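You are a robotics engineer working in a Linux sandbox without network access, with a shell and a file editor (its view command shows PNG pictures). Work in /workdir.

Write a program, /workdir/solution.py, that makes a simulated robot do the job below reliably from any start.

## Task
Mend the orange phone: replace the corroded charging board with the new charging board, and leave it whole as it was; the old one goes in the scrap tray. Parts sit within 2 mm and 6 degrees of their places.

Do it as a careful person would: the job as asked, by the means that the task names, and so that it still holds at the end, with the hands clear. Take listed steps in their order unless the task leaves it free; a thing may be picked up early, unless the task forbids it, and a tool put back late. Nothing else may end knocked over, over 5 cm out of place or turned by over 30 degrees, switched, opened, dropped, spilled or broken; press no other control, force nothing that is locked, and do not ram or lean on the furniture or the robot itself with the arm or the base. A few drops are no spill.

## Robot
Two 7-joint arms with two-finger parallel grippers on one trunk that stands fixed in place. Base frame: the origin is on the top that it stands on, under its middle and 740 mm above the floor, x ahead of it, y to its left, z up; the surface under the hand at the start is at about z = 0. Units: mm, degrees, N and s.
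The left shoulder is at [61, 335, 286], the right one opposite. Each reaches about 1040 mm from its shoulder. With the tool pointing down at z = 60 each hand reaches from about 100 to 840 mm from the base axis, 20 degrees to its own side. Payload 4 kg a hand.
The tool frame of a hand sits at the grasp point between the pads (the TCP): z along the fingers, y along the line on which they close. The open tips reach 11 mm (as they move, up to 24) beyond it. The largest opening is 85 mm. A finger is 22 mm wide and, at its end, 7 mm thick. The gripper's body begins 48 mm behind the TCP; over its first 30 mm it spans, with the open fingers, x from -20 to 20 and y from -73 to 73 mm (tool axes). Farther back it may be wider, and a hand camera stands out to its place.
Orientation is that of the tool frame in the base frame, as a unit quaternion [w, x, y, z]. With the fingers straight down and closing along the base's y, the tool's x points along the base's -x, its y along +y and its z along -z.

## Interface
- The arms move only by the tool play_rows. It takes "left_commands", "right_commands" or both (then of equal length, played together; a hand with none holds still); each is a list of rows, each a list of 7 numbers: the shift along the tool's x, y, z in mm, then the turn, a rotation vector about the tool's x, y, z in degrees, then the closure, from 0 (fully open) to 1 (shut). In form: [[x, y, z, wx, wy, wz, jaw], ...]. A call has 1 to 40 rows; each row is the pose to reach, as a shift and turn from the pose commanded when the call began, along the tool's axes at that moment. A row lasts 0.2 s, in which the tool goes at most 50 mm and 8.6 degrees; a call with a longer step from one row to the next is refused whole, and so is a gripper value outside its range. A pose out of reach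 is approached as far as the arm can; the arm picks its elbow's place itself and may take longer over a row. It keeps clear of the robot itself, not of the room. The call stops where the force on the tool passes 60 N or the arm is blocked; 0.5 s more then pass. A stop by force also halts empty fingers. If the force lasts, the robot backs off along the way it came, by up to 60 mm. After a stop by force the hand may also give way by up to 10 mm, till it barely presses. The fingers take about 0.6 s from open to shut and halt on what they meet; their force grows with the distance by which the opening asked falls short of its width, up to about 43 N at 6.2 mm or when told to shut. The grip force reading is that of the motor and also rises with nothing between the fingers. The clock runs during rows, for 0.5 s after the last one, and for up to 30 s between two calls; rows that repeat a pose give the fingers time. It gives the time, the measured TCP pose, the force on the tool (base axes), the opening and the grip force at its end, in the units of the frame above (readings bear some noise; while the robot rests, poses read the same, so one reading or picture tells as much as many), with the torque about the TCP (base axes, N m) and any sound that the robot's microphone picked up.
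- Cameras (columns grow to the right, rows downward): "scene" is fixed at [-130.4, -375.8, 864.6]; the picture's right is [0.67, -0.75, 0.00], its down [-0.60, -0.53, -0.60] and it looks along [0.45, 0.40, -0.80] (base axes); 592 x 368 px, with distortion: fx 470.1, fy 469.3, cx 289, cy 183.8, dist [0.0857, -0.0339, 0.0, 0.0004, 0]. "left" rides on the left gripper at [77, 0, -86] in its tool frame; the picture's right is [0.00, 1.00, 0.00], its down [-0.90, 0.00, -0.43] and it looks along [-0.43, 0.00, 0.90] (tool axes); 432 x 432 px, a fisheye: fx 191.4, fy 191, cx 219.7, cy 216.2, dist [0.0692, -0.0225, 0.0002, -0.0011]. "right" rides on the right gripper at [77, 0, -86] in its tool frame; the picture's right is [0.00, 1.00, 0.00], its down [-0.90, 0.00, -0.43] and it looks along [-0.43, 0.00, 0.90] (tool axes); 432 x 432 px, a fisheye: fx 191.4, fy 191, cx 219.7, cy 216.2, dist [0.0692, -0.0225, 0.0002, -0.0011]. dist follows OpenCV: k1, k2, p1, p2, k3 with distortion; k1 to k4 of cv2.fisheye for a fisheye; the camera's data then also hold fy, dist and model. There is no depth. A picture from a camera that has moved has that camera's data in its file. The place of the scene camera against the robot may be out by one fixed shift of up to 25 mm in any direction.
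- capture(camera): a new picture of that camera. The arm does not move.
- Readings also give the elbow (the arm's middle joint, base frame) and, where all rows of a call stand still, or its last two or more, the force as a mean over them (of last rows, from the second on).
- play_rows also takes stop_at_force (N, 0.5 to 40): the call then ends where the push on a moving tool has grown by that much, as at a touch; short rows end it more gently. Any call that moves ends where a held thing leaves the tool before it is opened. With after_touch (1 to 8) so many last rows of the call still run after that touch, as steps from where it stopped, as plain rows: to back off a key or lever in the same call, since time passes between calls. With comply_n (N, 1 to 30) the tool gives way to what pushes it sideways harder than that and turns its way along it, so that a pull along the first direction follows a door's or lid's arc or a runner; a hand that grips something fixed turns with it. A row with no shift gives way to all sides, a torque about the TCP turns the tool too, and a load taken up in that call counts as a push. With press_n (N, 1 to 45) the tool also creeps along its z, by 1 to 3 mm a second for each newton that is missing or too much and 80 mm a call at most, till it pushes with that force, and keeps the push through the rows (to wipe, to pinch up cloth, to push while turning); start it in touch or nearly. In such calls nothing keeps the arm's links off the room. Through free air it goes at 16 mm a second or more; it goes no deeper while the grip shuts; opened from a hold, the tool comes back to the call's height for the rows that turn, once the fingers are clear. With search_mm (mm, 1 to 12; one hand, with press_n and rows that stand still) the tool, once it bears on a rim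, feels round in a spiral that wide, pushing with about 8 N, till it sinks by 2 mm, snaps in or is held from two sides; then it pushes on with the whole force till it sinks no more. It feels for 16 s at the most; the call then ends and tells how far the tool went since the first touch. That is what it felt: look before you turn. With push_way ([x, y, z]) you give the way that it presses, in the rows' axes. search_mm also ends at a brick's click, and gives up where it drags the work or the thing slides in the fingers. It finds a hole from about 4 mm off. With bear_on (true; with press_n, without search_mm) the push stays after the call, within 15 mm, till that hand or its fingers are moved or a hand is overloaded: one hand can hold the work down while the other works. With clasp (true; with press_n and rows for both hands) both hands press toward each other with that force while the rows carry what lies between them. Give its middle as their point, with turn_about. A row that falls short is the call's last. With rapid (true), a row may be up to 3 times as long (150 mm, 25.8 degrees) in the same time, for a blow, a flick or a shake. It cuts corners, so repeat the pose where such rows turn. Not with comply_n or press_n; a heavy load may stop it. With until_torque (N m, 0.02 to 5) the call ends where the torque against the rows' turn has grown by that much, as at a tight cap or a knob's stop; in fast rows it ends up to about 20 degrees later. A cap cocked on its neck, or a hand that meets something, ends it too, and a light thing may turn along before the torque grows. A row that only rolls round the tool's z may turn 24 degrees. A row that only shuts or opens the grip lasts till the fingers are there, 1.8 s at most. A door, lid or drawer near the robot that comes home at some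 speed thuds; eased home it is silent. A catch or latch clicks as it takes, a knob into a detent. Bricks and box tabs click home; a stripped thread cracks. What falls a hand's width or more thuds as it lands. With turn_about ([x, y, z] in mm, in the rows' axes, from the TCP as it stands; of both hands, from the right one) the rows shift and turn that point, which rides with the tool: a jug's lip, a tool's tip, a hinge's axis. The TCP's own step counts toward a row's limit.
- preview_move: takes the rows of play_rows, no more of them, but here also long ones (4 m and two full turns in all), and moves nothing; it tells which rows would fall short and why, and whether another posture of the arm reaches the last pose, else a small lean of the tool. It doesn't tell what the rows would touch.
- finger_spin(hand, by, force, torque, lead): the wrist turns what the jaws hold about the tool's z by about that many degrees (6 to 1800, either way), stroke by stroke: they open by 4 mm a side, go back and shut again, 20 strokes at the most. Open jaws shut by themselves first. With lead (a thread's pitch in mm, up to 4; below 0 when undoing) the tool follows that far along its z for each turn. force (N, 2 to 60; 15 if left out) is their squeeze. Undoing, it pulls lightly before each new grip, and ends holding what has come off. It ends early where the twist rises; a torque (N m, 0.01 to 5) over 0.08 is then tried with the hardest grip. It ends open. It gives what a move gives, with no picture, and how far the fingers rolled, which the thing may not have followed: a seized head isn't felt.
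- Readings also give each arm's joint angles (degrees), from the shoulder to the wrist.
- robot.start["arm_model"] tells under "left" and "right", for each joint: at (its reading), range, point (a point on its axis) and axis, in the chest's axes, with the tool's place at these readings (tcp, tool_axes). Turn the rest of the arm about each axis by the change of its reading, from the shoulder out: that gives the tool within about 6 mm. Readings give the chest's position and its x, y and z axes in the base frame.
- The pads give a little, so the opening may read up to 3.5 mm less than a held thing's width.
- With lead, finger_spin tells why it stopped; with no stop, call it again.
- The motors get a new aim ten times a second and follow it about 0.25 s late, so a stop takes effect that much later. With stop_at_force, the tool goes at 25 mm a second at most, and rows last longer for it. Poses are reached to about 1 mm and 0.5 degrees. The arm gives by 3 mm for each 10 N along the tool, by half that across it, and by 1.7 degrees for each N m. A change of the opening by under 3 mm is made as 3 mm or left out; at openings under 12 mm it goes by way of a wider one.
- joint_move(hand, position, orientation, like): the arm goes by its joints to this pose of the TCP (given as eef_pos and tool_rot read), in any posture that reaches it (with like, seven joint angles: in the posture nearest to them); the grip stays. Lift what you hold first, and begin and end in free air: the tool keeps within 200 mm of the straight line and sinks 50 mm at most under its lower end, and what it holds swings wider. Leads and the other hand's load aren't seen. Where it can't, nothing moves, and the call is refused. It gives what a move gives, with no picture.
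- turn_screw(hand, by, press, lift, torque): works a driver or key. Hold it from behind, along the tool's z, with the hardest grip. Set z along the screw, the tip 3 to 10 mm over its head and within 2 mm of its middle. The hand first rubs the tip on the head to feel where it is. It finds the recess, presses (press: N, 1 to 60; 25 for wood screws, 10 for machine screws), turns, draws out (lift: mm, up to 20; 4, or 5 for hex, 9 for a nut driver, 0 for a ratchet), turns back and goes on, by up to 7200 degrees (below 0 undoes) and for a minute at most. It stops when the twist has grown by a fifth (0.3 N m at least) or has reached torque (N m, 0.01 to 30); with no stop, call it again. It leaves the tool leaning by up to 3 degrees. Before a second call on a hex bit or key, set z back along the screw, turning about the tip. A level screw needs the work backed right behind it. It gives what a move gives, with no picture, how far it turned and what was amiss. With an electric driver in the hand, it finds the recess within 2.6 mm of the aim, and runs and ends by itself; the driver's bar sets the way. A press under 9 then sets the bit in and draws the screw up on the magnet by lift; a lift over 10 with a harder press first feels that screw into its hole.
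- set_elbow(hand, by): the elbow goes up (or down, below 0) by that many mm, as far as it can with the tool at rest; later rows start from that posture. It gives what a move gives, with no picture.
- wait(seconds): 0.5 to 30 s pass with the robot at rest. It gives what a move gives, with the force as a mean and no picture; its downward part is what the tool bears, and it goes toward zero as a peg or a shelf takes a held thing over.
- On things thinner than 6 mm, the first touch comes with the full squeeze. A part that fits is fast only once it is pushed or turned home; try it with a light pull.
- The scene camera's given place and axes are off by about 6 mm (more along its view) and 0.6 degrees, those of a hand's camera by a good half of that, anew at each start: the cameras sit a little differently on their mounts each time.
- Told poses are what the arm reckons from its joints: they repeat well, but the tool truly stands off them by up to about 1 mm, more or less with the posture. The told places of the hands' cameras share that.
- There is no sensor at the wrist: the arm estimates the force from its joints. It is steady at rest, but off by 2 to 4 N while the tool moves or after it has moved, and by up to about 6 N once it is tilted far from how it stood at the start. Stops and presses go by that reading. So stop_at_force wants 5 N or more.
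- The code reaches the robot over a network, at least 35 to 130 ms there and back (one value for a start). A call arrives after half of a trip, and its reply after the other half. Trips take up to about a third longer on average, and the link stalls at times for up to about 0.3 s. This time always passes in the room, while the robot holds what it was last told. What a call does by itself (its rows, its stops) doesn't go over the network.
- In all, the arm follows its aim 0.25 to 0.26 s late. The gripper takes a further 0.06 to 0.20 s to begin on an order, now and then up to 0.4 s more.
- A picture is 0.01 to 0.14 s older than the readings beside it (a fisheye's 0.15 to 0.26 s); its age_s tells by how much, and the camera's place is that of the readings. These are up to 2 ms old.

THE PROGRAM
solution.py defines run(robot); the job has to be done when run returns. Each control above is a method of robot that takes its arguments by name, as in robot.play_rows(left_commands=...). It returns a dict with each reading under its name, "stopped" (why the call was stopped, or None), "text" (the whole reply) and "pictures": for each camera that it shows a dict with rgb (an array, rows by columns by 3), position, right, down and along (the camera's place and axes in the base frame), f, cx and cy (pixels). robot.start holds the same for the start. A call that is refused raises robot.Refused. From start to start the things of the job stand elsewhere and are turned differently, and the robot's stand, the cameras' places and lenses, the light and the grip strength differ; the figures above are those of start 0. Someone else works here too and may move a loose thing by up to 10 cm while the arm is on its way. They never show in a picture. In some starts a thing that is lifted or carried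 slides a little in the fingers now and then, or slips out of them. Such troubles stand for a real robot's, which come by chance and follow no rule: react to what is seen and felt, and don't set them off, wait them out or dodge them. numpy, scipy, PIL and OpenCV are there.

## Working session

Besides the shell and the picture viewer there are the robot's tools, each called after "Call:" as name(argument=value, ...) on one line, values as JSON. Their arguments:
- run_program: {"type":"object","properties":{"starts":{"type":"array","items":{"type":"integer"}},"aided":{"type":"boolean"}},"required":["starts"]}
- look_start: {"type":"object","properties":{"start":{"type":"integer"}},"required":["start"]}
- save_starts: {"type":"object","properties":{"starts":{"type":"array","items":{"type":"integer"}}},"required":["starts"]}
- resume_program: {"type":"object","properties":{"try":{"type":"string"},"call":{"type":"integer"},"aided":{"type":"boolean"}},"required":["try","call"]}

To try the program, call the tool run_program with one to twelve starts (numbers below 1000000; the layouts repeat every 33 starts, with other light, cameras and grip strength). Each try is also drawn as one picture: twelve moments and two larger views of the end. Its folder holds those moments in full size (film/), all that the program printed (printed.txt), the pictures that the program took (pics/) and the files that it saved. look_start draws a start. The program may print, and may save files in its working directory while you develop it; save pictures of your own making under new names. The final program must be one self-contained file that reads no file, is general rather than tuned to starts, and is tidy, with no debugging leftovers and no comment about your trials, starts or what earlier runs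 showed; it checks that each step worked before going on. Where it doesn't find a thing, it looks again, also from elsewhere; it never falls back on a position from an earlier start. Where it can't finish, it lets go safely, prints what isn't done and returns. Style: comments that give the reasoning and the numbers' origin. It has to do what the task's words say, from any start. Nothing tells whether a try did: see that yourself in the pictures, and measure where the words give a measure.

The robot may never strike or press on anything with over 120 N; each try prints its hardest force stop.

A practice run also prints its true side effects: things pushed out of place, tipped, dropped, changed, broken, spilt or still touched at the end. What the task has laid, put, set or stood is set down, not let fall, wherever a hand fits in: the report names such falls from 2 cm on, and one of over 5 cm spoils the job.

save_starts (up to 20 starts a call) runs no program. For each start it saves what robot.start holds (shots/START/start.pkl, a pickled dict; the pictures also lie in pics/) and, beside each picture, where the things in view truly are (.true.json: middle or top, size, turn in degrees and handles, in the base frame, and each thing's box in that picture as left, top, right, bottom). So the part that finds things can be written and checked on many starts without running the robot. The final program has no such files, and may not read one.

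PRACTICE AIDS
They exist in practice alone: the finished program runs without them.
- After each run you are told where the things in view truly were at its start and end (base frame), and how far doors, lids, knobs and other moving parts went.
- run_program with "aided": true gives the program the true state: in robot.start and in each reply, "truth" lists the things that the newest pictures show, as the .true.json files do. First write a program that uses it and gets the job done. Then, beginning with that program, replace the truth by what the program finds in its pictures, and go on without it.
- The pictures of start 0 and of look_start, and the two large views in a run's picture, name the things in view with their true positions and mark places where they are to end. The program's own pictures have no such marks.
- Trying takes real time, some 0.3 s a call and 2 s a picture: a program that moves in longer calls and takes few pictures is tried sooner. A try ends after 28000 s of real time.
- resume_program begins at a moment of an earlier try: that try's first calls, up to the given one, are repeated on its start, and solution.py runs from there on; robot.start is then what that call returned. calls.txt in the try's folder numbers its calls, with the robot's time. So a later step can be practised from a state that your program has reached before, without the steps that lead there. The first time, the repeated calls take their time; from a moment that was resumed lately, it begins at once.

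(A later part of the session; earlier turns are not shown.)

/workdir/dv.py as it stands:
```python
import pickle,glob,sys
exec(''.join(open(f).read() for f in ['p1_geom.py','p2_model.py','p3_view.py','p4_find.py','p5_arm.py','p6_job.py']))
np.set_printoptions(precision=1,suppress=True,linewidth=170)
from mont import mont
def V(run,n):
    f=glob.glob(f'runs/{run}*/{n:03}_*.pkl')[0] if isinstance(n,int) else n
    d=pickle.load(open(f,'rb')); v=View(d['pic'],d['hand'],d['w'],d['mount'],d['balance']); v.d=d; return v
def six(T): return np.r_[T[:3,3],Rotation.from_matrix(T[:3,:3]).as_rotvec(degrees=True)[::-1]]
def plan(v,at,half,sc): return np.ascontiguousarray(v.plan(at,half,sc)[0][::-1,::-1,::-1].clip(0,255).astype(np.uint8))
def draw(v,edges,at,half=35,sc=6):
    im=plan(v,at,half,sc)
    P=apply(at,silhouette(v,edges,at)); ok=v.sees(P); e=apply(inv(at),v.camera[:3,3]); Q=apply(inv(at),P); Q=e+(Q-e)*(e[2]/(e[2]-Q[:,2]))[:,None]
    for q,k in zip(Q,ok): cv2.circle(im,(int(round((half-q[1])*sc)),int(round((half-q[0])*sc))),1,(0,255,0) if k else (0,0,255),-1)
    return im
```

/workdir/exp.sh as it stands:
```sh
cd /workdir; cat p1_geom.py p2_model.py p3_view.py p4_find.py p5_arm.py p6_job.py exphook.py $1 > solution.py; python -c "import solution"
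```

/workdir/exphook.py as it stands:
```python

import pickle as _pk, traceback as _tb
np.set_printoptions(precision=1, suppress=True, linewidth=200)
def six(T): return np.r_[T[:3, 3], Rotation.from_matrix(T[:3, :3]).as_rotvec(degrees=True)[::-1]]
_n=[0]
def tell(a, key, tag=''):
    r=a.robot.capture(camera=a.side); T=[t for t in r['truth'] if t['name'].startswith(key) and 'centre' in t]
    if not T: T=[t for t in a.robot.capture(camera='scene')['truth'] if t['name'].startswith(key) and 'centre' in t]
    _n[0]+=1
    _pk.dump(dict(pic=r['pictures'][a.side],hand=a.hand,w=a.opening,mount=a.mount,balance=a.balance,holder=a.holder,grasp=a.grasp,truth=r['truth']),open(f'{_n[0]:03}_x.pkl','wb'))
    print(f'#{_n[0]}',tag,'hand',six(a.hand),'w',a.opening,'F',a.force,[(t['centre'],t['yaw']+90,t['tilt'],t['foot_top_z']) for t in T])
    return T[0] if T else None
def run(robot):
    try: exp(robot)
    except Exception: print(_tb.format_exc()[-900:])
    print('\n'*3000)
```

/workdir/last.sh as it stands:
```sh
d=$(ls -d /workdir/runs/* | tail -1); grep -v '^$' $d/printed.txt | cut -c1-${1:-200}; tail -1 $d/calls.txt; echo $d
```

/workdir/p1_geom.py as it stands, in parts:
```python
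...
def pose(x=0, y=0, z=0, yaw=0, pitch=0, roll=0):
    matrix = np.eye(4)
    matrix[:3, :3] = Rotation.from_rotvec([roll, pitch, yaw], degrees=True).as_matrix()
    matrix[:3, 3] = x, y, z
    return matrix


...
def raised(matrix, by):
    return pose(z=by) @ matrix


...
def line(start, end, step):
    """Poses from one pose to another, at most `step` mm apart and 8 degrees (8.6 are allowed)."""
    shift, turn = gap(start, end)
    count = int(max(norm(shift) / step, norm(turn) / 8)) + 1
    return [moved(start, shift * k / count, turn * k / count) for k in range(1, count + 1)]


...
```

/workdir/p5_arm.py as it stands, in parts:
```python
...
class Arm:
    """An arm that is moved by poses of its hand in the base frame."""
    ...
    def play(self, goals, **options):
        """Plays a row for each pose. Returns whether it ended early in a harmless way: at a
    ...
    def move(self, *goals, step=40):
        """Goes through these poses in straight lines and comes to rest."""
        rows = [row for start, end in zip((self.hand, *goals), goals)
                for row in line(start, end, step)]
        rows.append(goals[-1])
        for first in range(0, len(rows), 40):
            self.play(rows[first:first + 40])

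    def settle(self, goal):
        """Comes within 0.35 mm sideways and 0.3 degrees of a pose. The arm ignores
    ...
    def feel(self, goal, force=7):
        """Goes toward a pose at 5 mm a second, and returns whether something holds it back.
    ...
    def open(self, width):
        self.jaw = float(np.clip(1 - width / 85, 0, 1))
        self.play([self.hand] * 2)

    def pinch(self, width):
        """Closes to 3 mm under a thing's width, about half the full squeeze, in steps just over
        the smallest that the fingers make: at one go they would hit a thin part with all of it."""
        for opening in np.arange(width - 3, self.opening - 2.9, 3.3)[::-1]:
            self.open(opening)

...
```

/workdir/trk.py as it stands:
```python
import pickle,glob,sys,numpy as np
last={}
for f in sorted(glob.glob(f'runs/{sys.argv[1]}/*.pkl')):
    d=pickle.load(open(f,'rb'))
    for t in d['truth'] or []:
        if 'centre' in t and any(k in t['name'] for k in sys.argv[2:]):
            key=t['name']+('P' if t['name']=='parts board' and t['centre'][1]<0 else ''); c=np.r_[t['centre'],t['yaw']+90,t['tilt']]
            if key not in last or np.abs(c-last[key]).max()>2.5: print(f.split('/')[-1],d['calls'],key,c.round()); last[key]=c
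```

Call:
run_program(starts=[43,44,46,49], aided=true)

```text
start 43: the program ran to its end; ended at 1133 s after 480 calls; force stops 0; side effects: none; picture: runs/048_start43/film.png
truly, at the start (base frame, mm): new charging board middle [87.0, -158.0, 15.0], turned -90.0 degrees; phone body middle [187.0, 10.0, 31.0], turned -90.0 degrees; orange back cover middle [187.0, 10.0, 34.0], turned -90.0 degrees; scrap tray top [245.0, -115.0, 4.0], turned 157.0 degrees; leaflet middle [482.0, -3.0, 133.0], turned -98.0 degrees; scrap tray middle [245.0, -115.0, 12.0], turned 157.0 degrees; parts board middle [177.0, 195.0, 7.0], turned -90.0 degrees
truly, at the end (base frame, mm): rugged phone battery middle [184.0, 10.0, 32.0], turned -90.0 degrees; new charging board middle [138.0, 10.0, 34.0], turned -90.0 degrees; loudspeaker box middle [143.0, 10.0, 35.0], turned -90.0 degrees; coil plate middle [256.0, 89.0, 6.0], turned -88.0 degrees; phone body middle [187.0, 10.0, 31.0], turned -90.0 degrees; orange back cover middle [54.0, 166.0, 6.0], turned 0.0 degrees; corroded charging board middle [241.0, -114.0, 6.0], turned -91.0 degrees; scrap tray top [245.0, -115.0, 4.0], turned 157.0 degrees; parts board middle [175.0, 197.0, 7.0], turned -89.0 degrees; scrap tray middle [245.0, -115.0, 12.0], turned 157.0 degrees; leaflet middle [482.0, -3.0, 133.0], turned -98.0 degrees

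start 44: the program ran to its end; ended at 1418 s after 585 calls; force stops 0; side effects: none; picture: runs/048_start44/film.png
truly, at the start (base frame, mm): new charging board middle [135.0, -167.0, 15.0], turned -89.0 degrees; phone body middle [187.0, -40.0, 31.0], turned -90.0 degrees; orange back cover middle [187.0, -40.0, 34.0], turned -90.0 degrees; scrap tray top [237.0, -215.0, 4.0], turned -90.0 degrees; leaflet middle [466.0, -135.0, 133.0], turned -97.0 degrees; scrap tray middle [237.0, -215.0, 12.0], turned -90.0 degrees
truly, at the end (base frame, mm): rugged phone battery middle [184.0, -40.0, 32.0], turned -90.0 degrees; new charging board middle [139.0, -40.0, 34.0], turned -90.0 degrees; loudspeaker box middle [142.0, -41.0, 35.0], turned -91.0 degrees; coil plate middle [178.0, 110.0, 14.0], turned -88.0 degrees; phone body middle [187.0, -40.0, 31.0], turned -90.0 degrees; orange back cover middle [53.0, 166.0, 6.0], turned 0.0 degrees; corroded charging board middle [233.0, -215.0, 6.0], turned -90.0 degrees; scrap tray top [237.0, -215.0, 4.0], turned -90.0 degrees; leaflet middle [466.0, -135.0, 133.0], turned -97.0 degrees; scrap tray middle [237.0, -215.0, 12.0], turned -90.0 degrees; parts board middle [178.0, 147.0, 7.0], turned -90.0 degrees; parts board middle [135.0, -167.0, 7.0], turned -89.0 degrees

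start 46: the program ran to its end; ended at 738 s after 364 calls; force stops 0; side effects: none; picture: runs/048_start46/film.png
truly, at the start (base frame, mm): new charging board middle [76.0, -177.0, 15.0], turned -75.0 degrees; phone body middle [187.0, -40.0, 31.0], turned -90.0 degrees; orange back cover middle [187.0, -40.0, 34.0], turned -90.0 degrees; scrap tray top [241.0, -170.0, 4.0], turned -21.0 degrees; leaflet middle [480.0, -94.0, 133.0], turned -79.0 degrees
truly, at the end (base frame, mm): rugged phone battery middle [283.0, -168.0, 32.0], turned -77.0 degrees; new charging board middle [76.0, -177.0, 15.0], turned -75.0 degrees; loudspeaker box middle [208.0, 190.0, 15.0], turned -90.0 degrees; coil plate middle [176.0, 109.0, 14.0], turned -91.0 degrees; phone body middle [285.0, -168.0, 31.0], turned -78.0 degrees; orange back cover middle [54.0, 166.0, 6.0], turned -1.0 degrees; corroded charging board middle [235.0, -179.0, 33.0], turned -78.0 degrees; scrap tray top [241.0, -170.0, 4.0], turned -21.0 degrees; leaflet middle [480.0, -94.0, 133.0], turned -79.0 degrees; scrap tray middle [241.0, -170.0, 12.0], turned -21.0 degrees; parts board middle [177.0, 145.0, 7.0], turned -90.0 degrees

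start 49: the program ran to its end; ended at 1220 s after 529 calls; force stops 0; side effects: none; picture: runs/048_start49/film.png
truly, at the start (base frame, mm): new charging board middle [124.0, -177.0, 15.0], turned -91.0 degrees; phone body middle [187.0, -40.0, 31.0], turned -90.0 degrees; orange back cover middle [187.0, -40.0, 34.0], turned -90.0 degrees; scrap tray top [237.0, -215.0, 4.0], turned -90.0 degrees; leaflet middle [437.0, 44.0, 133.0], turned -81.0 degrees; scrap tray middle [237.0, -215.0, 12.0], turned -90.0 degrees
truly, at the end (base frame, mm): rugged phone battery middle [184.0, -40.0, 32.0], turned -90.0 degrees; new charging board middle [138.0, -40.0, 34.0], turned -90.0 degrees; loudspeaker box middle [142.0, -39.0, 35.0], turned -90.0 degrees; coil plate middle [107.0, 30.0, 8.0], turned -82.0 degrees; phone body middle [187.0, -40.0, 31.0], turned -90.0 degrees; orange back cover middle [52.0, 165.0, 6.0], turned 0.0 degrees; corroded charging board middle [232.0, -215.0, 6.0], turned -90.0 degrees; scrap tray top [237.0, -215.0, 4.0], turned -90.0 degrees; scrap tray middle [237.0, -215.0, 12.0], turned -90.0 degrees; leaflet middle [437.0, 44.0, 133.0], turned -81.0 degrees; parts board middle [177.0, 145.0, 7.0], turned -90.0 degrees; parts board middle [124.0, -177.0, 7.0], turned -91.0 degrees
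```

```bash
cd /workdir && python rec.py 048 0; grep -h TEXT runs/048*/printed.txt | head -5
```

```text
== 048_start43 FAIL [480 1133] END 4 drops
    @57 coil plate [177 114 42] T(177,119,6 y0 t0) 
        0 at [177 119 7 -0 0 -0] #14 4 best 0 use 0 w48 [-34 0] [-0 15 0] T(177,119,6 y0 t0) GOT 47.99999999987887
    @224 coil plate [178 60 62] T(175,86,7 y0 t14) 
        0 at [175 87 8 -0 1 -14] #48 20 best -4 use -4 w48 [-34 0] [-2 15 -14] T(175,86,7 y0 t14) SHOVE True [171 84 29 0 15 0]  
        1 at [225 87 7 0 -0 -13] #52 1 best 0 use 0 w48 [34 0] [2 -15 -13] T(225,86,7 y0 t14) GOT 48.0
    @ SLIP coil plate:  
        0 at [226 85 8 1 0 -14] #56 1 best -1 use -1 w48 [34 0] [3 -15 -14] T(226,84,7 y1 t15) closed to 45.2 mm 
        1 at [225 86 8 0 -0 -15] #60 1 best 0 use 0 w48 [34 0] [2 -15 -15] T(225,85,7 y0 t15) closed to 45.6 mm 
        2 at [225 86 8 0 0 -14] #64 1 best -1 use -1 w48 [34 0] [2 -15 -14] T(225,85,7 y0 t15) closed to 45.6 mm 
        3 at [225 85 8 -0 -0 -15] #68 1 best -1 use -1 w48 [34 0] [2 -15 -15] T(225,85,7 y0 t15) SHOVE True [194 85 28 -0 15 0]  
        4 at [246 88 7 0 -0 -14] #72 4 best -1 use -1 w48 [34 0] [-2 15 -13] T(246,88,7 y0 t14) closed to 44.8 mm 
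        ...-13] T(256,88,6 y1 t13) closed to 45.6 mm Stopped: the coil plate doesn't get to its place
== 048_start44 FAIL [585 1418] END 6 drops
    @50 coil plate [178 35 56] T(179,35,7 y1 t14) 
        0 at [179 35 9 1 -1 -11] #14 20 best -3 use -3 w48 [0 0] [-1 15 -11] T(179,35,7 y1 t14) SHOVE True [183 35 28 1 -15 0]  
        1 at [129 37 7 -0 -0 -12] #18 1 best 0 use 0 w48 [-34 0] [-2 15 -12] T(129,37,7 y0 t14) GOT 48.0
    @93 coil plate [91 42 38] T(124,37,7 y-1 t14) 
        0 at [125 37 7 -1 0 -13] #22 2 best 0 use 0 w47 [-34 0] [-1 15 0] T(124,37,7 y-1 t14) GOT 46.70409845532587
    @118 coil plate [132 103 47] T(175,88,12 y0 t14) 
        0 at [175 88 13 -0 1 14] #26 12 best 0 use 0 w47 [-34 0] [-1 15 0] T(175,88,12 y0 t14) GOT 46.508700870213325
    @287 coil plate [178 -21 62] T(178,-24,40 y0 t6) 
        0 at [178 -25 39 0 -0 0] #57 20 best 0 use 0 w48 [0 0] [0 15 -0] T(178,-24,39 y0 t4) GOT 47.999999997478824
    @330 coil plate [178 -11 62] T(179,-1,26 y-4 t36) 
        0 at [179 -0 26 -3 -1 -38] #65 10 best 0 use 0 w48 [-18 0] [-9 16 -37] T(179,-1,26 y-4 t36) closed to 51.6 mm 
        1 at [180 1 26 -1 0 -36] #69 10 best 0 use 0 w48 [-18 0] [-5 15 -36] T(180,1,25 y-1 t36) closed to 49.9 mm 
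        2 at [180 1 26 -0 0 -36] #74 10 best 0 use 0 w48 [18 0] [-5 15 -36] T(180,1,25 y-1 t36) closed to 50.4 mm 
        3 at [180 38 7 -1 0 -12] #78 20 best -4 use -5 w48 [-18 0] [-2 15 -12] T(180,38,6 y-1 t14) SHOVE True [167 38 27 -1 15 0]  
        4 at [222 38 7 -0 1 -13] #82 1 best 0 use 0 w48 [34 0] [1 -15 -13] T(222,38,6 y0 t14) closed to 40.0 mm 
        ...] [-7 -14 -9] T(259,39,9 y-8 t7) GOT 48.0 Stopped: the coil plate doesn't get to its place
== 048_start46 FAIL [364 738] END 4 drops
    @53 coil plate [177 -21 62] T(179,-1,26 y-4 t36) 
        0 at [179 -0 26 -3 -0 -37] #15 10 best 0 use 0 w48 [0 0] [-8 16 -36] T(179,-1,26 y-4 t36) GOT 48.0
    @80 coil plate [172 14 66] T(179,-2,26 y-2 t38) 
        0 at [179 -2 27 -1 -0 -39] #20 10 best 0 use 0 w48 [0 0] [-6 15 -38] T(179,-2,26 y-2 t38) closed to 45.5 mm 
        1 at [179 -1 27 -1 -0 -39] #25 10 best 0 use 0 w48 [34 0] [-6 15 -38] T(179,-2,26 y-2 t38) GOT 48.0
    @ SLIP coil plate:  
        0 at [173 1 25 0 1 -36] #30 10 best 0 use 0 w48 [0 0] [-4 14 -35] T(174,1,25 y0 t36) GOT 48.0 it doesn't come off its pins 
        0 at [141 -38 37 -1 -1 1] #45 5 best 0 use 0 w9 [-17 0] [-1 -1 1] T(135,-40,34 y0 t3) GOT 9.0
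    @ SLIP corroded boa the scrap tray can't be found Stopped: the corroded board can't be found
== 048_start49 FAIL [529 1220] END 6 drops
    @56 coil plate [179 -40 62] T(179,-34,39 y2 t0) 
        0 at [180 -34 39 2 0 -1] #14 20 best 0 use 0 w48 [0 0] [2 15 -0] T(179,-34,39 y2 t0) GOT 47.991482615908254
    @80 coil plate [172 -39 64] T(179,-35,40 y3 t1) 
        0 at [181 -35 39 3 -0 -1] #18 20 best 0 use 0 w48 [0 0] [3 15 -0] T(179,-35,39 y3 t0) GOT 47.991660634604145
    @106 coil plate [173 -40 64] T(179,-32,39 y2 t0) 
        0 at [181 -32 39 2 -0 -1] #22 20 best 0 use 0 w48 [0 0] [2 15 -0] T(179,-32,39 y2 t0) GOT 47.99776881102904
    @258 coil plate [179 -31 62] T(179,-32,40 y1 t2) 
        0 at [181 -32 40 0 -0 2] #51 20 best 0 use 0 w48 [0 0] [0 15 -0] T(179,-32,39 y1 t3) GOT 47.95778740777992
    @301 coil plate [177 82 42] T(175,74,9 y1 t13) 
        0 at [177 74 10 1 -0 12] #58 11 best 0 use 0 w48 [0 0] [2 15 12] T(175,74,9 y1 t13) GOT 48.0
    @348 coil plate [179 34 59] T(176,35,7 y0 t15) 
        0 at [178 36 7 0 0 -14] #65 20 best -5 use -5 w48 [0 0] [-2 15 -13] T(176,35,7 y0 t15) SHOVE True [182 36 28 0 -15 0]  
        1 at [128 37 7 -0 -0 -12] #69 1 best 0 use 0 w48 [-34 0] [-2 15 -12] T(127,37,7 y0 t14) closed to 43.7 mm 
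        2 at [128 37 11 -3 0 -11] #73 11 best 0 use 0 w48 [-18 0] [-5 15 -11] T(126,37,7 y-3 t13) closed to 45.3 mm 
        3 at [129 35 8 -0 -0 -13] #77 1 best 0 use 0 w48 [-34 0] [-2 15 -13] T(127,35,7 y0 t15) SHOVE True [162 35 28 -0 -15 0]  
        4 at [109 35 8 0 -0 -14] #81 5 best 0 use -2 w47 [-18 0] [-0 15 0] T(108,35,7 y0 t15) are stopped before they reach it 
        ...-17] T(107,30,8 y3 t17) closed to 45.0 mm Stopped: the coil plate doesn't get to its place
16 of 20
[293 602] TEXT ['left hand out of reach, approached as far as the arm can: row 3 (row 3: joint 4 at its end (1 is at the shoulder); short by 17.0 mm and 0.0 degrees)']
[296 614] TEXT ['left hand out of reach, approached as far as the arm can: row 3 (row 3: joint 4 at its end (1 is at the shoulder); short by 33.0 mm and 0.0 degrees)']
[299 616] TEXT ['left hand out of reach, approached as far as the arm can: row 2 (row 2: joint 4 at its end (1 is at the shoulder); short by 9.0 mm and 0.0 degrees)']
[337 689] TEXT ['left hand out of reach, approached as far as the arm can: row 2 (row 2: joint 4 at its end (1 is at the shoulder); short by 28.0 mm and 0.0 degrees)']
[342 696] TEXT ['left hand out of reach, approached as far as the arm can: row 3 (row 3: joint 4 at its end (1 is at the shoulder); short by 36.0 mm and 0.0 degrees)']
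```

```bash
cd /workdir && grep -v '^$' runs/048_start46/printed.txt | awk '/SURVEY left/{p=1} p' | cut -c1-170 | head -24; python trk.py 048_start46 corr "phone body" loud | tail -12
```

```text
[197 451] SURVEY left [186.2 -39.4  -0.2  -0.    0.    0. ] [-1.6  2.4 -8.8 -0.  -0.2 -0.2]
[199 453] REST corroded board [ 240.1 -168.7   24.   -21.4]
[201 456]    confirm #40 score 0.88 d [ 0.5  0.5 -0.  -0.2  0.   0. ]
[201 456] LOC corroded board [141.7 -38.9  32.8  -0.3   0.    0. ] T(138,-40,34 y-1 t0) seat [ 0.5  0.5 -0.  -0.2]
[210 468]    feel False [141.6 -39.   49.9  -0.5  -0.1  -0.3] left 0.4 F [0.1 1.8 1.9]
[214 474]    feel True [141.3 -39.5  50.8  -0.3   0.   -0.3] left 9.0 F [-0.3  0.6  0.7]
corroded board: it doesn't come off its pins
[217 478]    feel True [141.3 -39.5  50.8  -0.2   0.1  -0.3] left 60.0 F [-0.1  0.4  1. ]
[221 482]    confirm #41 score 0.00 d [ 0.  0.  0. -0.  0.  0.]
[227 489]    examine #44 corroded board [129.  -42.2  17.3  -1.4   9.1   2.6] [141.  -38.5  36.7  -0.6  -1.4   1.1]
[227 489] LOC corroded board [141.  -38.5  36.7  -0.6  -1.4   1.1] T(135,-40,34 y0 t3)
[229 497] REST corroded board [ 240.2 -168.9   24.   -21.4]
[229 497] TRY 0 at [141. -38.  37.  -1.  -1.   1.] #45 5 best 0 use 0 w9 [-17.   0.] [-1. -1.  1.]
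[239 520]    feel True [123.6 -39.3  56.8  -0.6  -1.6   1. ] left 6.9 F [-0.5 -0.1  2.5]
[243 524] GOT 9.0
[244 529] HEARD pop
corroded board: stopped in row 3 (left hand): the held thing left the tool; the commanded pose is now the measured one
[266 556]    examine #56 corroded board [  77.6 -176.3   13.7   10.1   -3.2    3.5] None
[270 566]    examine #58 corroded board [ 238.3 -177.2   32.1   11.9    1.7   -0.7] [ 240.4 -176.6   35.6   10.7    1.8    1.9]
[270 566] LOC corroded board [ 240.4 -176.6   35.6   10.7    1.8    1.9] T(235,-179,33 y12 t3)
corroded board: the scrap tray can't be found
[293 602] TEXT ['left hand out of reach, approached as far as the arm can: row 3 (row 3: joint 4 at its end (1 is at the shoulder); short by 17.0 mm and 0.0 degrees)']
[295 603]    examine #69 corroded board [116.  139.4  33.9   1.    4.7  -1.7] None
[296 614] TEXT ['left hand out of reach, approached as far as the arm can: row 3 (row 3: joint 4 at its end (1 is at the shoulder); short by 33.0 mm and 0.0 degrees)']
048_spot.pkl 248 phone body [ 263. -188.  127.    0.    6.]
048_spot.pkl 248 corroded charging board [ 212. -188.  124.    0.    4.]
049_spot.pkl 250 phone body [ 192. -151.  131.    0.    6.]
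049_spot.pkl 250 corroded charging board [ 140. -151.  127.    0.    4.]
050_spot.pkl 252 phone body [ 132. -170.  130.    0.    6.]
050_spot.pkl 252 corroded charging board [  81. -170.  127.    0.    4.]
051_spot.pkl 254 phone body [192.   0. 130.   0.   6.]
051_spot.pkl 254 corroded charging board [140.   0. 127.   0.   4.]
052_lay_down.pkl 256 phone body [ 287. -166.   32.    1.    9.]
052_lay_down.pkl 256 corroded charging board [ 235. -166.   26.    1.    7.]
054_spot.pkl 262 phone body [ 285. -168.   31.   12.    0.]
054_spot.pkl 262 corroded charging board [ 235. -179.   33.   12.    3.]
```

```bash
cd /workdir && python trk.py 048_start46 corr | head -5; sed -n 201,221p runs/048_start46/calls.txt | tr '\n' ';'; python - <<'E'
from dv import *
ims=[]
for n in (40,41,44):
    v=V('048_start46',n); ims.append(plan(v,pose(142,-40,33),35,6)); print([t for t in v.d['truth'] if t['name'][:4]=='corr'])
cv2.imwrite('v/t.png',np.hstack(ims))
E
```

```text
009_spot.pkl 35 corroded charging board [138. -40.  34.   0.   0.]
041_confirm.pkl 221 corroded charging board [135. -40.  34.   0.   3.]
046_lay_down.pkl 245 corroded charging board [ 235. -169.   24.    1.    8.]
048_spot.pkl 248 corroded charging board [ 212. -188.  124.    0.    4.]
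049_spot.pkl 250 corroded charging board [ 140. -151.  127.    0.    4.]
201 455.7 s capture;202 457.2 s play_rows;203 458.6 s play_rows;204 459.5 s play_rows;205 460.7 s play_rows;206 461.9 s play_rows;207 463.1 s play_rows;208 464.3 s play_rows;209 465.5 s play_rows;210 467.9 s play_rows;211 469.1 s play_rows;212 470.3 s play_rows;213 472.0 s play_rows;214 473.5 s play_rows;215 475.1 s play_rows;216 476.6 s play_rows;217 478.1 s play_rows;218 479.2 s play_rows;219 480.4 s play_rows;220 481.8 s play_rows;221 481.9 s capture;[{'name': 'corroded charging board', 'centre': [138.0, -40.0, 34.0], 'size': [46.0, 20.0, 4.0], 'yaw': -91.0, 'tilt': 0, 'foot_top_z': [32.0, 36.0]}]
[{'name': 'corroded charging board', 'centre': [135.0, -40.0, 34.0], 'size': [46.0, 20.0, 4.0], 'yaw': -90.0, 'tilt': 3, 'foot_top_z': [31.0, 36.0]}]
[{'name': 'corroded charging board', 'centre': [135.0, -40.0, 34.0], 'size': [46.0, 20.0, 4.0], 'yaw': -90.0, 'tilt': 3, 'foot_top_z': [31.0, 36.0]}]
```

View /workdir/v/t.png

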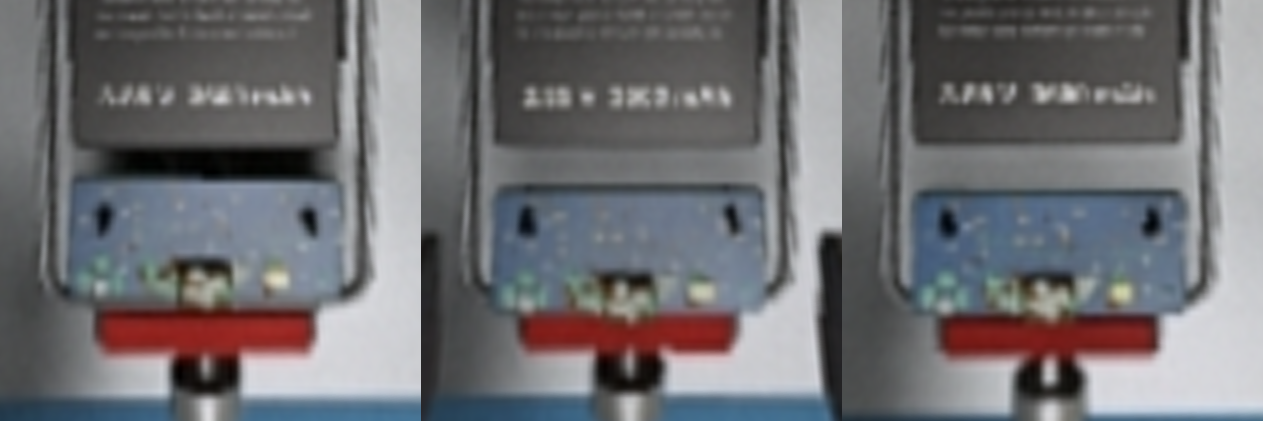

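```bash
cd /workdir && cat > x14.py <<'E'
def exp(robot):
    a=Arm(robot,'left'); a.at_work=True; a.jaw=1-50/85
    t=lambda tag: tell(a,'corr',tag)
    t('start')
    for o in np.arange(43,a.opening-2.9,3.3)[::-1]: a.open(o); t(f'open {o:.1f}')
    h=a.hand
    for k in range(3):
        print(a.play(line(a.hand,raised(h,9),1),stop_at_force=7)); t('up')
        if a.hand[2,3]>h[2,3]+7: return
    for dx in (1.5,3,4.5):
        a.move(pose(dx)@h,step=1.5); t(f'dx {dx}')
        print(a.feel(raised(a.hand,9))); t('up')
        if a.hand[2,3]>h[2,3]+7: return
E
sh exp.sh x14.py
```

```text
(no output)
```

Call:
resume_program(try="048_start46", call=210, aided=true)

```text
start 46: the program ran to its end; ended at 489 s after 26 calls; force stops 0; side effects: mend body is still touched; mend old board is still touched; picture: runs/049_start46/film.png
truly, at the start (base frame, mm): new charging board middle [76.0, -177.0, 15.0], turned -75.0 degrees; phone body middle [187.0, -40.0, 31.0], turned -90.0 degrees; orange back cover middle [187.0, -40.0, 34.0], turned -90.0 degrees; scrap tray top [241.0, -170.0, 4.0], turned -21.0 degrees; leaflet middle [480.0, -94.0, 133.0], turned -79.0 degrees
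truly, at the end (base frame, mm): rugged phone battery middle [184.0, -40.0, 32.0], turned -90.0 degrees; new charging board middle [76.0, -177.0, 15.0], turned -75.0 degrees; loudspeaker box middle [208.0, 190.0, 15.0], turned -90.0 degrees; coil plate middle [176.0, 109.0, 14.0], turned -91.0 degrees; phone body middle [187.0, -40.0, 31.0], turned -90.0 degrees; orange back cover middle [54.0, 166.0, 6.0], turned -1.0 degrees; corroded charging board middle [135.0, -40.0, 34.0], turned -90.0 degrees; scrap tray top [241.0, -170.0, 4.0], turned -21.0 degrees; parts board middle [76.0, -177.0, 7.0], turned -75.0 degrees; scrap tray middle [241.0, -170.0, 12.0], turned -21.0 degrees; parts board middle [177.0, 145.0, 7.0], turned -90.0 degrees; leaflet middle [480.0, -94.0, 133.0], turned -79.0 degrees
```

```bash
cd /workdir && sh last.sh 200
```

```text
#1 start hand [141.5 -39.   49.9  -0.5  -0.1  -0.5] w 50.5 F [0.1, 1.8, 1.9] [([136.0, -40.0, 34.0], -1.0, 2, [31.0, 36.0])]
#2 open 46.3 hand [141.5 -39.7  50.7  -0.5  -0.1  -0.2] w 46.0 F [0.3, 0.8, 3.8] [([136.0, -40.0, 33.0], 0.0, 2, [31.0, 36.0])]
#3 open 43.0 hand [141.5 -39.7  50.8  -0.5  -0.1  -0.2] w 46.0 F [-0.9, 0.4, 4.0] [([136.0, -40.0, 33.0], 0.0, 2, [31.0, 36.0])]
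True
#4 up hand [141.4 -39.7  50.8  -0.3   0.   -0.2] w 46.0 F [0.0, 0.8, 1.4] [([136.0, -40.0, 33.0], 0.0, 2, [31.0, 36.0])]
True
#5 up hand [141.3 -39.7  50.8  -0.3   0.   -0.2] w 46.0 F [0.0, 1.0, 1.0] [([135.0, -40.0, 33.0], 0.0, 2, [31.0, 36.0])]
True
#6 up hand [141.3 -39.7  50.8  -0.3   0.   -0.2] w 46.0 F [0.4, 1.1, 0.9] [([135.0, -40.0, 33.0], 0.0, 2, [31.0, 36.0])]
#7 dx 1.5 hand [141.3 -39.7  50.8  -0.3   0.1  -0.2] w 46.0 F [-3.9, -0.6, 1.1] [([135.0, -40.0, 34.0], 0.0, 2, [31.0, 36.0])]
True
#8 up hand [141.3 -39.7  50.8  -0.3   0.1  -0.2] w 46.0 F [-3.1, 0.2, 1.0] [([135.0, -40.0, 34.0], 0.0, 2, [31.0, 36.0])]
#9 dx 3 hand [141.6 -39.7  50.8  -0.9   0.1  -0.2] w 46.0 F [-9.9, -0.8, 0.8] [([135.0, -40.0, 34.0], 0.0, 2, [31.0, 36.0])]
True
#10 up hand [141.6 -39.7  50.8  -0.9   0.1  -0.2] w 46.0 F [0.6, 1.8, 0.5] [([135.0, -40.0, 34.0], 0.0, 2, [31.0, 36.0])]
#11 dx 4.5 hand [141.8 -39.7  50.9  -0.7   0.2  -0.3] w 46.0 F [-8.4, 1.1, 1.6] [([135.0, -40.0, 34.0], 0.0, 2, [31.0, 36.0])]
True
#12 up hand [141.8 -39.7  50.9  -0.7   0.3  -0.3] w 46.0 F [0.2, 2.1, 0.6] [([135.0, -40.0, 34.0], 0.0, 2, [31.0, 36.0])]
236 489.3 s capture
/workdir/runs/049_start46
```

```bash
cd /workdir && cat > x14.py <<'E'
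def exp(robot):
    a=Arm(robot,'left'); a.at_work=True; a.jaw=1-50/85
    t=lambda tag: tell(a,'corr',tag)
    t('start')
    h=a.hand
    for k in range(1,5):
        a.move(raised(h,-2.05*k),step=1.1); t('down')
E
sh exp.sh x14.py
```

```text
(no output)
```

Call:
resume_program(try="048_start46", call=209, aided=true)

```text
start 46: the program ran to its end; ended at 471 s after 9 calls; force stops 0; side effects: none; picture: runs/050_start46/film.png
truly, at the start (base frame, mm): new charging board middle [76.0, -177.0, 15.0], turned -75.0 degrees; phone body middle [187.0, -40.0, 31.0], turned -90.0 degrees; orange back cover middle [187.0, -40.0, 34.0], turned -90.0 degrees; scrap tray top [241.0, -170.0, 4.0], turned -21.0 degrees; leaflet middle [480.0, -94.0, 133.0], turned -79.0 degrees
truly, at the end (base frame, mm): rugged phone battery middle [184.0, -40.0, 32.0], turned -90.0 degrees; new charging board middle [76.0, -177.0, 15.0], turned -75.0 degrees; loudspeaker box middle [208.0, 190.0, 15.0], turned -90.0 degrees; coil plate middle [176.0, 109.0, 14.0], turned -91.0 degrees; phone body middle [187.0, -40.0, 31.0], turned -90.0 degrees; orange back cover middle [54.0, 166.0, 6.0], turned -1.0 degrees; corroded charging board middle [138.0, -40.0, 34.0], turned -91.0 degrees; scrap tray top [241.0, -170.0, 4.0], turned -21.0 degrees; parts board middle [76.0, -177.0, 7.0], turned -75.0 degrees; scrap tray middle [241.0, -170.0, 12.0], turned -21.0 degrees; parts board middle [177.0, 145.0, 7.0], turned -90.0 degrees; leaflet middle [480.0, -94.0, 133.0], turned -79.0 degrees
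```

```bash
cd /workdir && sh last.sh 200; python - <<'E'
from dv import *
ims=[]
for n in (1,3,5):
    v=V('050_start46',n); ims.append(cv2.resize(v.rgb[190:330,130:310,::-1].clip(0,255).astype(np.uint8),None,fx=2.6,fy=2.6,interpolation=cv2.INTER_CUBIC))
cv2.imwrite('v/t.png',np.hstack(ims))
E
```

```text
#1 start hand [141.7 -38.8  58.9  -0.5  -0.1  -0.5] w 50.5 F [-0.2, 1.1, 0.7] [([138.0, -40.0, 34.0], -1.0, 0, [32.0, 36.0])]
#2 down hand [141.9 -39.3  56.3  -0.5  -0.1  -0.5] w 50.5 F [0.0, 1.3, 1.3] [([138.0, -40.0, 34.0], -1.0, 0, [32.0, 36.0])]
#3 down hand [141.  -38.6  55.5  -0.5  -0.1  -0.5] w 50.5 F [0.0, 1.1, 1.0] [([138.0, -40.0, 34.0], -1.0, 0, [32.0, 36.0])]
#4 down hand [141.8 -38.4  52.6  -0.5  -0.1  -0.5] w 50.5 F [-0.1, 1.5, 1.1] [([138.0, -40.0, 34.0], -1.0, 0, [32.0, 36.0])]
#5 down hand [142.  -39.1  50.3  -0.5  -0.1  -0.5] w 50.5 F [0.3, 1.2, 1.1] [([138.0, -40.0, 34.0], -1.0, 0, [32.0, 36.0])]
218 471.0 s capture
/workdir/runs/050_start46
```

View /workdir/v/t.png

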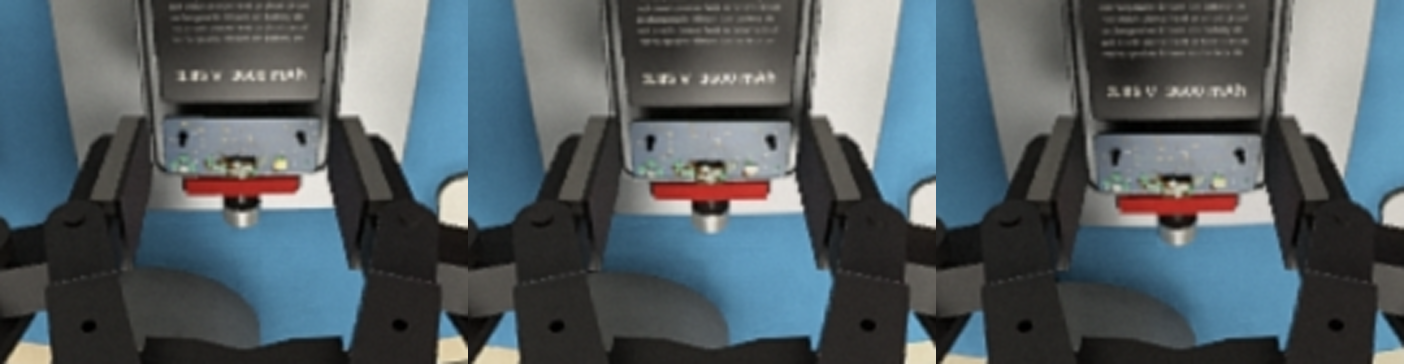

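```bash
cd /workdir && cat > x14.py <<'E'
def exp(robot):
    a=Arm(robot,'left'); a.at_work=True; a.jaw=1-50/85
    t=lambda tag: tell(a,'corr',tag)
    a.pinch(46); h=a.hand
    for name,g in (('pitch+',h@pose(z=-18)@pose(pitch=5)@pose(z=18)),('pitch-',h@pose(z=-18)@pose(pitch=-5)@pose(z=18)),('x6',pose(6,0,1)@h),('yaw',h@pose(yaw=4)),('yaw-',h@pose(yaw=-4))):
        a.move(g,step=1.5); t(name)
        if not a.feel(raised(a.hand,9),15): t('free'); return
        a.move(h,step=1.5)
    for f in (20,30,40):
        print(f,a.feel(raised(h,15),f),a.heard); t('up')
E
sh exp.sh x14.py
```

```text
(no output)
```

Call:
resume_program(try="048_start46", call=210, aided=true)

```text
start 46: the program ran to its end; ended at 475 s after 6 calls; force stops 0; side effects: none; picture: runs/051_start46/film.png
truly, at the start (base frame, mm): new charging board middle [76.0, -177.0, 15.0], turned -75.0 degrees; phone body middle [187.0, -40.0, 31.0], turned -90.0 degrees; orange back cover middle [187.0, -40.0, 34.0], turned -90.0 degrees; scrap tray top [241.0, -170.0, 4.0], turned -21.0 degrees; leaflet middle [480.0, -94.0, 133.0], turned -79.0 degrees
truly, at the end (base frame, mm): rugged phone battery middle [184.0, -40.0, 32.0], turned -90.0 degrees; new charging board middle [76.0, -177.0, 15.0], turned -75.0 degrees; loudspeaker box middle [208.0, 190.0, 15.0], turned -90.0 degrees; coil plate middle [176.0, 109.0, 14.0], turned -91.0 degrees; phone body middle [187.0, -40.0, 31.0], turned -90.0 degrees; orange back cover middle [54.0, 166.0, 6.0], turned -1.0 degrees; corroded charging board middle [136.0, -40.0, 34.0], turned -90.0 degrees; scrap tray top [241.0, -170.0, 4.0], turned -21.0 degrees; parts board middle [76.0, -177.0, 7.0], turned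 -75.0 degrees; scrap tray middle [241.0, -170.0, 12.0], turned -21.0 degrees; parts board middle [177.0, 145.0, 7.0], turned -90.0 degrees; leaflet middle [480.0, -94.0, 133.0], turned -79.0 degrees
```

```bash
cd /workdir && sh last.sh 200
```

```text
#1 pitch+ hand [144.2 -38.9  54.2  -0.6   5.3   0. ] w 43.5 F [1.2, 0.5, 0.6] [([136.0, -40.0, 34.0], 0.0, 3, [31.0, 36.0])]
#2 free hand [143.4 -39.4  63.9  -0.6   5.3  -0.1] w 43.5 F [0.4, 0.4, 0.9] [([136.0, -40.0, 34.0], 0.0, 3, [31.0, 36.0])]
216 475.0 s capture
/workdir/runs/051_start46
```

```bash
cd /workdir && cat > x14.py <<'E'
def exp(robot):
    a=Arm(robot,'left'); a.at_work=True; a.jaw=1-50/85
    t=lambda tag: tell(a,'corr',tag)
    h0=a.hand; a.pinch(46); h=a.hand
    for name,g,f in (('none',h,14),('x6',pose(7,0,0)@h,14),('yaw',h@pose(yaw=4),14),('yaw-',h@pose(yaw=-4),14),('none',h,22),('none',h,32)):
        a.move(g,step=1.5); t(name)
        r=a.feel(raised(a.hand,9),f); T=t(f'pull {f} {r} {a.heard}')
        if T['centre'][2]>38: return
        if not r: a.open(53); a.move(raised(h0,8)); a.move(h0,step=1.5); a.pinch(46)
        a.move(h,step=1.5)
E
sh exp.sh x14.py
```

```text
(no output)
```

Call:
resume_program(try="048_start46", call=210, aided=true)

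```text
start 46: the program ran to its end; ended at 476 s after 7 calls; force stops 0; side effects: mend body is still touched; mend old board is still touched; picture: runs/052_start46/film.png
truly, at the start (base frame, mm): new charging board middle [76.0, -177.0, 15.0], turned -75.0 degrees; phone body middle [187.0, -40.0, 31.0], turned -90.0 degrees; orange back cover middle [187.0, -40.0, 34.0], turned -90.0 degrees; scrap tray top [241.0, -170.0, 4.0], turned -21.0 degrees; leaflet middle [480.0, -94.0, 133.0], turned -79.0 degrees
truly, at the end (base frame, mm): rugged phone battery middle [184.0, -39.0, 41.0], turned -90.0 degrees; new charging board middle [76.0, -177.0, 15.0], turned -75.0 degrees; loudspeaker box middle [208.0, 190.0, 15.0], turned -90.0 degrees; coil plate middle [176.0, 109.0, 14.0], turned -91.0 degrees; phone body middle [188.0, -40.0, 40.0], turned -90.0 degrees; orange back cover middle [54.0, 166.0, 6.0], turned -1.0 degrees; corroded charging board middle [136.0, -39.0, 41.0], turned -90.0 degrees; scrap tray top [241.0, -170.0, 4.0], turned -21.0 degrees; parts board middle [76.0, -177.0, 7.0], turned -75.0 degrees; scrap tray middle [241.0, -170.0, 12.0], turned -21.0 degrees; parts board middle [177.0, 145.0, 7.0], turned -90.0 degrees; leaflet middle [480.0, -94.0, 133.0], turned -79.0 degrees
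```

```bash
cd /workdir && sh last.sh 200
```

```text
#1 none hand [141.6 -39.5  50.8  -0.3   0.   -0.3] w 46.0 F [-1.6, -0.6, 3.6] [([136.0, -40.0, 33.0], 0.0, 2, [31.0, 36.0])]
#2 pull 14 False pop hand [142.  -39.1  58.6  -0.3   0.2  -0.3] w 46.0 F [-0.6, 0.2, -1.4] [([136.0, -40.0, 41.0], 0.0, 1, [38.0, 44.0])]
217 476.3 s capture
/workdir/runs/052_start46
```

```bash
cd /workdir && cat > x14.py <<'E'
def exp(robot):
    a=Arm(robot,'left'); a.at_work=True; a.jaw=1-50/85
    t=lambda tag: tell(a,'corr',tag)
    h0=a.hand; a.pinch(46); h=a.hand
    for name,g,f in (('yaw',h@pose(yaw=4),7),('yaw-',h@pose(yaw=-4),7),('y',h@pose(y=3),7),('y-',h@pose(y=-3),7),('x7',pose(7,0,0)@h,7),('x-',pose(-5,0,0)@h,7),('x7',pose(7,0,0)@h,7),('pitch-',h@pose(z=-18)@pose(pitch=-3)@pose(z=18),7)):
        a.move(g,step=1.5); t(name)
        r=a.feel(raised(a.hand,9),f); T=t(f'pull {f} {r} {a.heard}')
        if T['centre'][2]>38: return
        if not r: a.open(53); a.move(raised(h0,8)); a.move(h0,step=1.5); a.pinch(46)
        a.move(h,step=1.5)
E
sh exp.sh x14.py
```

```text
(no output)
```

Call:
resume_program(try="048_start46", call=210, aided=true)

```text
start 46: the program ran to its end; ended at 519 s after 50 calls; force stops 0; side effects: mend old board is still touched; picture: runs/053_start46/film.png
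truly, at the start (base frame, mm): new charging board middle [76.0, -177.0, 15.0], turned -75.0 degrees; phone body middle [187.0, -40.0, 31.0], turned -90.0 degrees; orange back cover middle [187.0, -40.0, 34.0], turned -90.0 degrees; scrap tray top [241.0, -170.0, 4.0], turned -21.0 degrees; leaflet middle [480.0, -94.0, 133.0], turned -79.0 degrees
truly, at the end (base frame, mm): rugged phone battery middle [184.0, -40.0, 32.0], turned -90.0 degrees; new charging board middle [76.0, -177.0, 15.0], turned -75.0 degrees; loudspeaker box middle [208.0, 190.0, 15.0], turned -90.0 degrees; coil plate middle [176.0, 109.0, 14.0], turned -91.0 degrees; phone body middle [187.0, -40.0, 31.0], turned -90.0 degrees; orange back cover middle [54.0, 166.0, 6.0], turned -1.0 degrees; corroded charging board middle [135.0, -40.0, 33.0], turned -90.0 degrees; scrap tray top [241.0, -170.0, 4.0], turned -21.0 degrees; parts board middle [76.0, -177.0, 7.0], turned -75.0 degrees; scrap tray middle [241.0, -170.0, 12.0], turned -21.0 degrees; parts board middle [177.0, 145.0, 7.0], turned -90.0 degrees; leaflet middle [480.0, -94.0, 133.0], turned -79.0 degrees
```

```bash
cd /workdir && sh last.sh 200
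```

```text
#1 yaw hand [142.4 -39.3  50.9   2.4  -0.1  -0.2] w 46.5 F [2.1, 0.0, 3.4] [([136.0, -40.0, 33.0], 0.0, 2, [31.0, 36.0])]
#2 pull 7 True  hand [142.3 -39.3  50.9   2.7  -0.3  -0.2] w 46.8 F [2.5, -1.0, 0.2] [([135.0, -40.0, 33.0], 0.0, 2, [31.0, 36.0])]
#3 yaw- hand [141.1 -39.7  50.9  -3.4   0.3  -0.3] w 46.8 F [0.7, -0.1, 1.3] [([135.0, -40.0, 33.0], 0.0, 2, [31.0, 36.0])]
#4 pull 7 True  hand [141.2 -39.7  51.   -3.6   0.2  -0.3] w 46.8 F [-0.6, 0.7, 0.2] [([135.0, -40.0, 34.0], 0.0, 2, [31.0, 36.0])]
#5 y hand [141.  -39.5  51.1  -0.8   0.3  -0.5] w 46.0 F [-2.8, -3.5, 1.6] [([135.0, -40.0, 34.0], 0.0, 2, [31.0, 36.0])]
#6 pull 7 True  hand [141.  -39.5  51.2  -0.7   0.2  -0.6] w 46.0 F [-0.5, 0.7, 0.3] [([135.0, -40.0, 34.0], 0.0, 2, [31.0, 36.0])]
#7 y- hand [141.1 -39.6  51.2  -0.5   0.1  -0.3] w 46.0 F [-4.2, 6.1, 5.0] [([135.0, -40.0, 33.0], 0.0, 2, [31.0, 36.0])]
#8 pull 7 True  hand [141.1 -39.6  51.3  -0.5   0.2  -0.3] w 46.0 F [-1.1, 1.0, 0.5] [([135.0, -40.0, 34.0], 0.0, 2, [31.0, 36.0])]
#9 x7 hand [141.4 -39.6  51.2  -0.8   0.5  -0.2] w 46.0 F [-16.1, 1.0, 4.7] [([135.0, -40.0, 34.0], 0.0, 2, [31.0, 36.0])]
#10 pull 7 True  hand [141.5 -39.5  51.3  -0.7   0.5  -0.3] w 46.0 F [-0.7, 1.2, 0.7] [([135.0, -40.0, 34.0], 0.0, 2, [31.0, 36.0])]
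#11 x- hand [141.3 -39.6  51.4  -0.5  -0.1  -0.3] w 46.0 F [7.1, 2.6, 4.5] [([135.0, -40.0, 33.0], 0.0, 2, [31.0, 36.0])]
#12 pull 7 True  hand [141.2 -39.5  51.5  -0.5  -0.3  -0.2] w 46.0 F [-0.7, 0.7, 1.9] [([135.0, -40.0, 34.0], 0.0, 2, [31.0, 36.0])]
#13 x7 hand [141.6 -39.5  51.7  -0.6   0.7  -0.5] w 46.0 F [-12.9, 0.6, 6.5] [([135.0, -40.0, 33.0], 0.0, 2, [31.0, 36.0])]
#14 pull 7 True  hand [140.7 -39.8  58.2  -0.6   0.8  -0.6] w 44.0 F [1.0, 0.7, 1.8] [([135.0, -40.0, 34.0], 0.0, 3, [31.0, 36.0])]
#15 pitch- hand [140.3 -39.6  52.5  -0.5  -2.9  -0.5] w 46.0 F [-0.3, 3.6, 12.5] [([135.0, -40.0, 33.0], 0.0, 2, [31.0, 36.0])]
#16 pull 7 True  hand [140.3 -39.6  52.6  -0.5  -3.   -0.5] w 46.0 F [0.5, 0.8, 1.3] [([135.0, -40.0, 34.0], 0.0, 2, [31.0, 36.0])]
260 518.8 s play_rows
/workdir/runs/053_start46
```

```bash
cd /workdir && cat > x14.py <<'E'
def exp(robot):
    a=Arm(robot,'left'); a.at_work=True; a.jaw=1-50/85
    t=lambda tag: tell(a,'corr',tag)
    h=a.hand
    a.open(53); a.open(53)
    for dy in (0,0.5,1,-1,-2,1.5,2,-3,2.5,3):
        g=pose(141.7,-38.9+dy,58.9,-0.3); a.settle(g); r=a.feel(raised(a.hand,-8.2)); T=t(f'dy {dy} {r}')
        if T['centre'][0]<137: return
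        a.move(raised(a.hand,9),step=3)
E
sh exp.sh x14.py
```

```text
(no output)
```

Call:
resume_program(try="048_start46", call=209, aided=true)

```text
start 46: the program ran to its end; ended at 538 s after 57 calls; force stops 0; side effects: none; picture: runs/054_start46/film.png
truly, at the start (base frame, mm): new charging board middle [76.0, -177.0, 15.0], turned -75.0 degrees; phone body middle [187.0, -40.0, 31.0], turned -90.0 degrees; orange back cover middle [187.0, -40.0, 34.0], turned -90.0 degrees; scrap tray top [241.0, -170.0, 4.0], turned -21.0 degrees; leaflet middle [480.0, -94.0, 133.0], turned -79.0 degrees
truly, at the end (base frame, mm): rugged phone battery middle [184.0, -40.0, 32.0], turned -90.0 degrees; new charging board middle [76.0, -177.0, 15.0], turned -75.0 degrees; loudspeaker box middle [208.0, 190.0, 15.0], turned -90.0 degrees; coil plate middle [176.0, 109.0, 14.0], turned -91.0 degrees; phone body middle [187.0, -40.0, 31.0], turned -90.0 degrees; orange back cover middle [54.0, 166.0, 6.0], turned -1.0 degrees; corroded charging board middle [138.0, -40.0, 34.0], turned -91.0 degrees; scrap tray top [241.0, -170.0, 4.0], turned -21.0 degrees; parts board middle [76.0, -177.0, 7.0], turned -75.0 degrees; scrap tray middle [241.0, -170.0, 12.0], turned -21.0 degrees; parts board middle [177.0, 145.0, 7.0], turned -90.0 degrees; leaflet middle [480.0, -94.0, 133.0], turned -79.0 degrees
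```

```bash
cd /workdir && sh last.sh 200
```

```text
#1 dy 0 False hand [141.7 -39.2  50.3  -0.5  -0.1  -0.5] w 53.2 F [-0.5, -0.1, 2.3] [([138.0, -40.0, 34.0], -1.0, 0, [32.0, 36.0])]
#2 dy 0.5 False hand [141.5 -38.5  50.8  -0.5  -0.1  -0.5] w 53.2 F [-0.3, -0.1, 2.1] [([138.0, -40.0, 34.0], -1.0, 0, [32.0, 36.0])]
#3 dy 1 False hand [141.5 -38.4  50.7  -0.5  -0.1  -0.3] w 53.2 F [1.1, 1.0, 1.6] [([138.0, -40.0, 34.0], -1.0, 0, [32.0, 36.0])]
#4 dy -1 False hand [141.5 -39.8  50.9  -0.5  -0.1  -0.3] w 53.2 F [0.5, -0.3, 1.8] [([138.0, -40.0, 34.0], -1.0, 0, [32.0, 36.0])]
#5 dy -2 False hand [141.8 -40.8  50.8  -0.5  -0.1  -0.3] w 53.2 F [0.2, -0.3, 2.7] [([138.0, -40.0, 34.0], -1.0, 0, [32.0, 36.0])]
#6 dy 1.5 False hand [141.5 -36.9  50.4  -0.5   0.3  -0.1] w 53.2 F [0.4, 0.3, 2.3] [([138.0, -40.0, 34.0], -1.0, 0, [32.0, 36.0])]
#7 dy 2 False hand [141.6 -37.1  51.7  -0.5   0.3  -0.1] w 53.2 F [0.6, 1.6, 2.4] [([138.0, -40.0, 34.0], -1.0, 0, [32.0, 36.0])]
#8 dy -3 False hand [141.5 -42.5  50.6   0.    0.    0.2] w 53.2 F [0.7, 0.2, 1.2] [([138.0, -40.0, 34.0], -1.0, 0, [32.0, 36.0])]
#9 dy 2.5 False hand [141.8 -36.5  51.2  -0.5  -0.5   0.1] w 53.2 F [0.5, 1.2, 2.6] [([138.0, -40.0, 34.0], -1.0, 0, [32.0, 36.0])]
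#10 dy 3 False hand [141.6 -36.4  50.9  -0.5  -0.5   0.1] w 53.2 F [0.0, 0.7, 2.2] [([138.0, -40.0, 34.0], -1.0, 0, [32.0, 36.0])]
266 537.7 s play_rows
/workdir/runs/054_start46
```

```bash
cd /workdir && cat > x14.py <<'E'
def exp(robot):
    a=Arm(robot,'left'); a.at_work=True; a.jaw=1-50/85
    t=lambda tag: tell(a,'corr',tag)
    h=a.hand; print(robot.start['left_joint angles'])
    for k in range(8):
        r=a.feel(a.hand@pose(z=-8.7-0.1*k)); T=t(f'{k} {r}')
        if T['centre'][0]<137: return
        a.move(raised(a.hand,9),step=3); a.settle(h)
E
sh exp.sh x14.py; grep -n "def approach" -A8 p5_arm.py
```

```text
108:    def approach(self, goal, above, beyond):
109-        """Feels its way along the fingers from `above` a pose to `beyond` it. Returns how far
110-        beyond it got."""
111-        self.reach(goal @ pose(z=above + 6))
112-        self.settle(goal @ pose(z=above))
113-        self.feel(self.hand @ pose(z=-(inv(goal) @ self.hand)[2, 3] - beyond))
114-        return -(inv(goal) @ self.hand)[2, 3]
115-
116-    def open(self, width):
```

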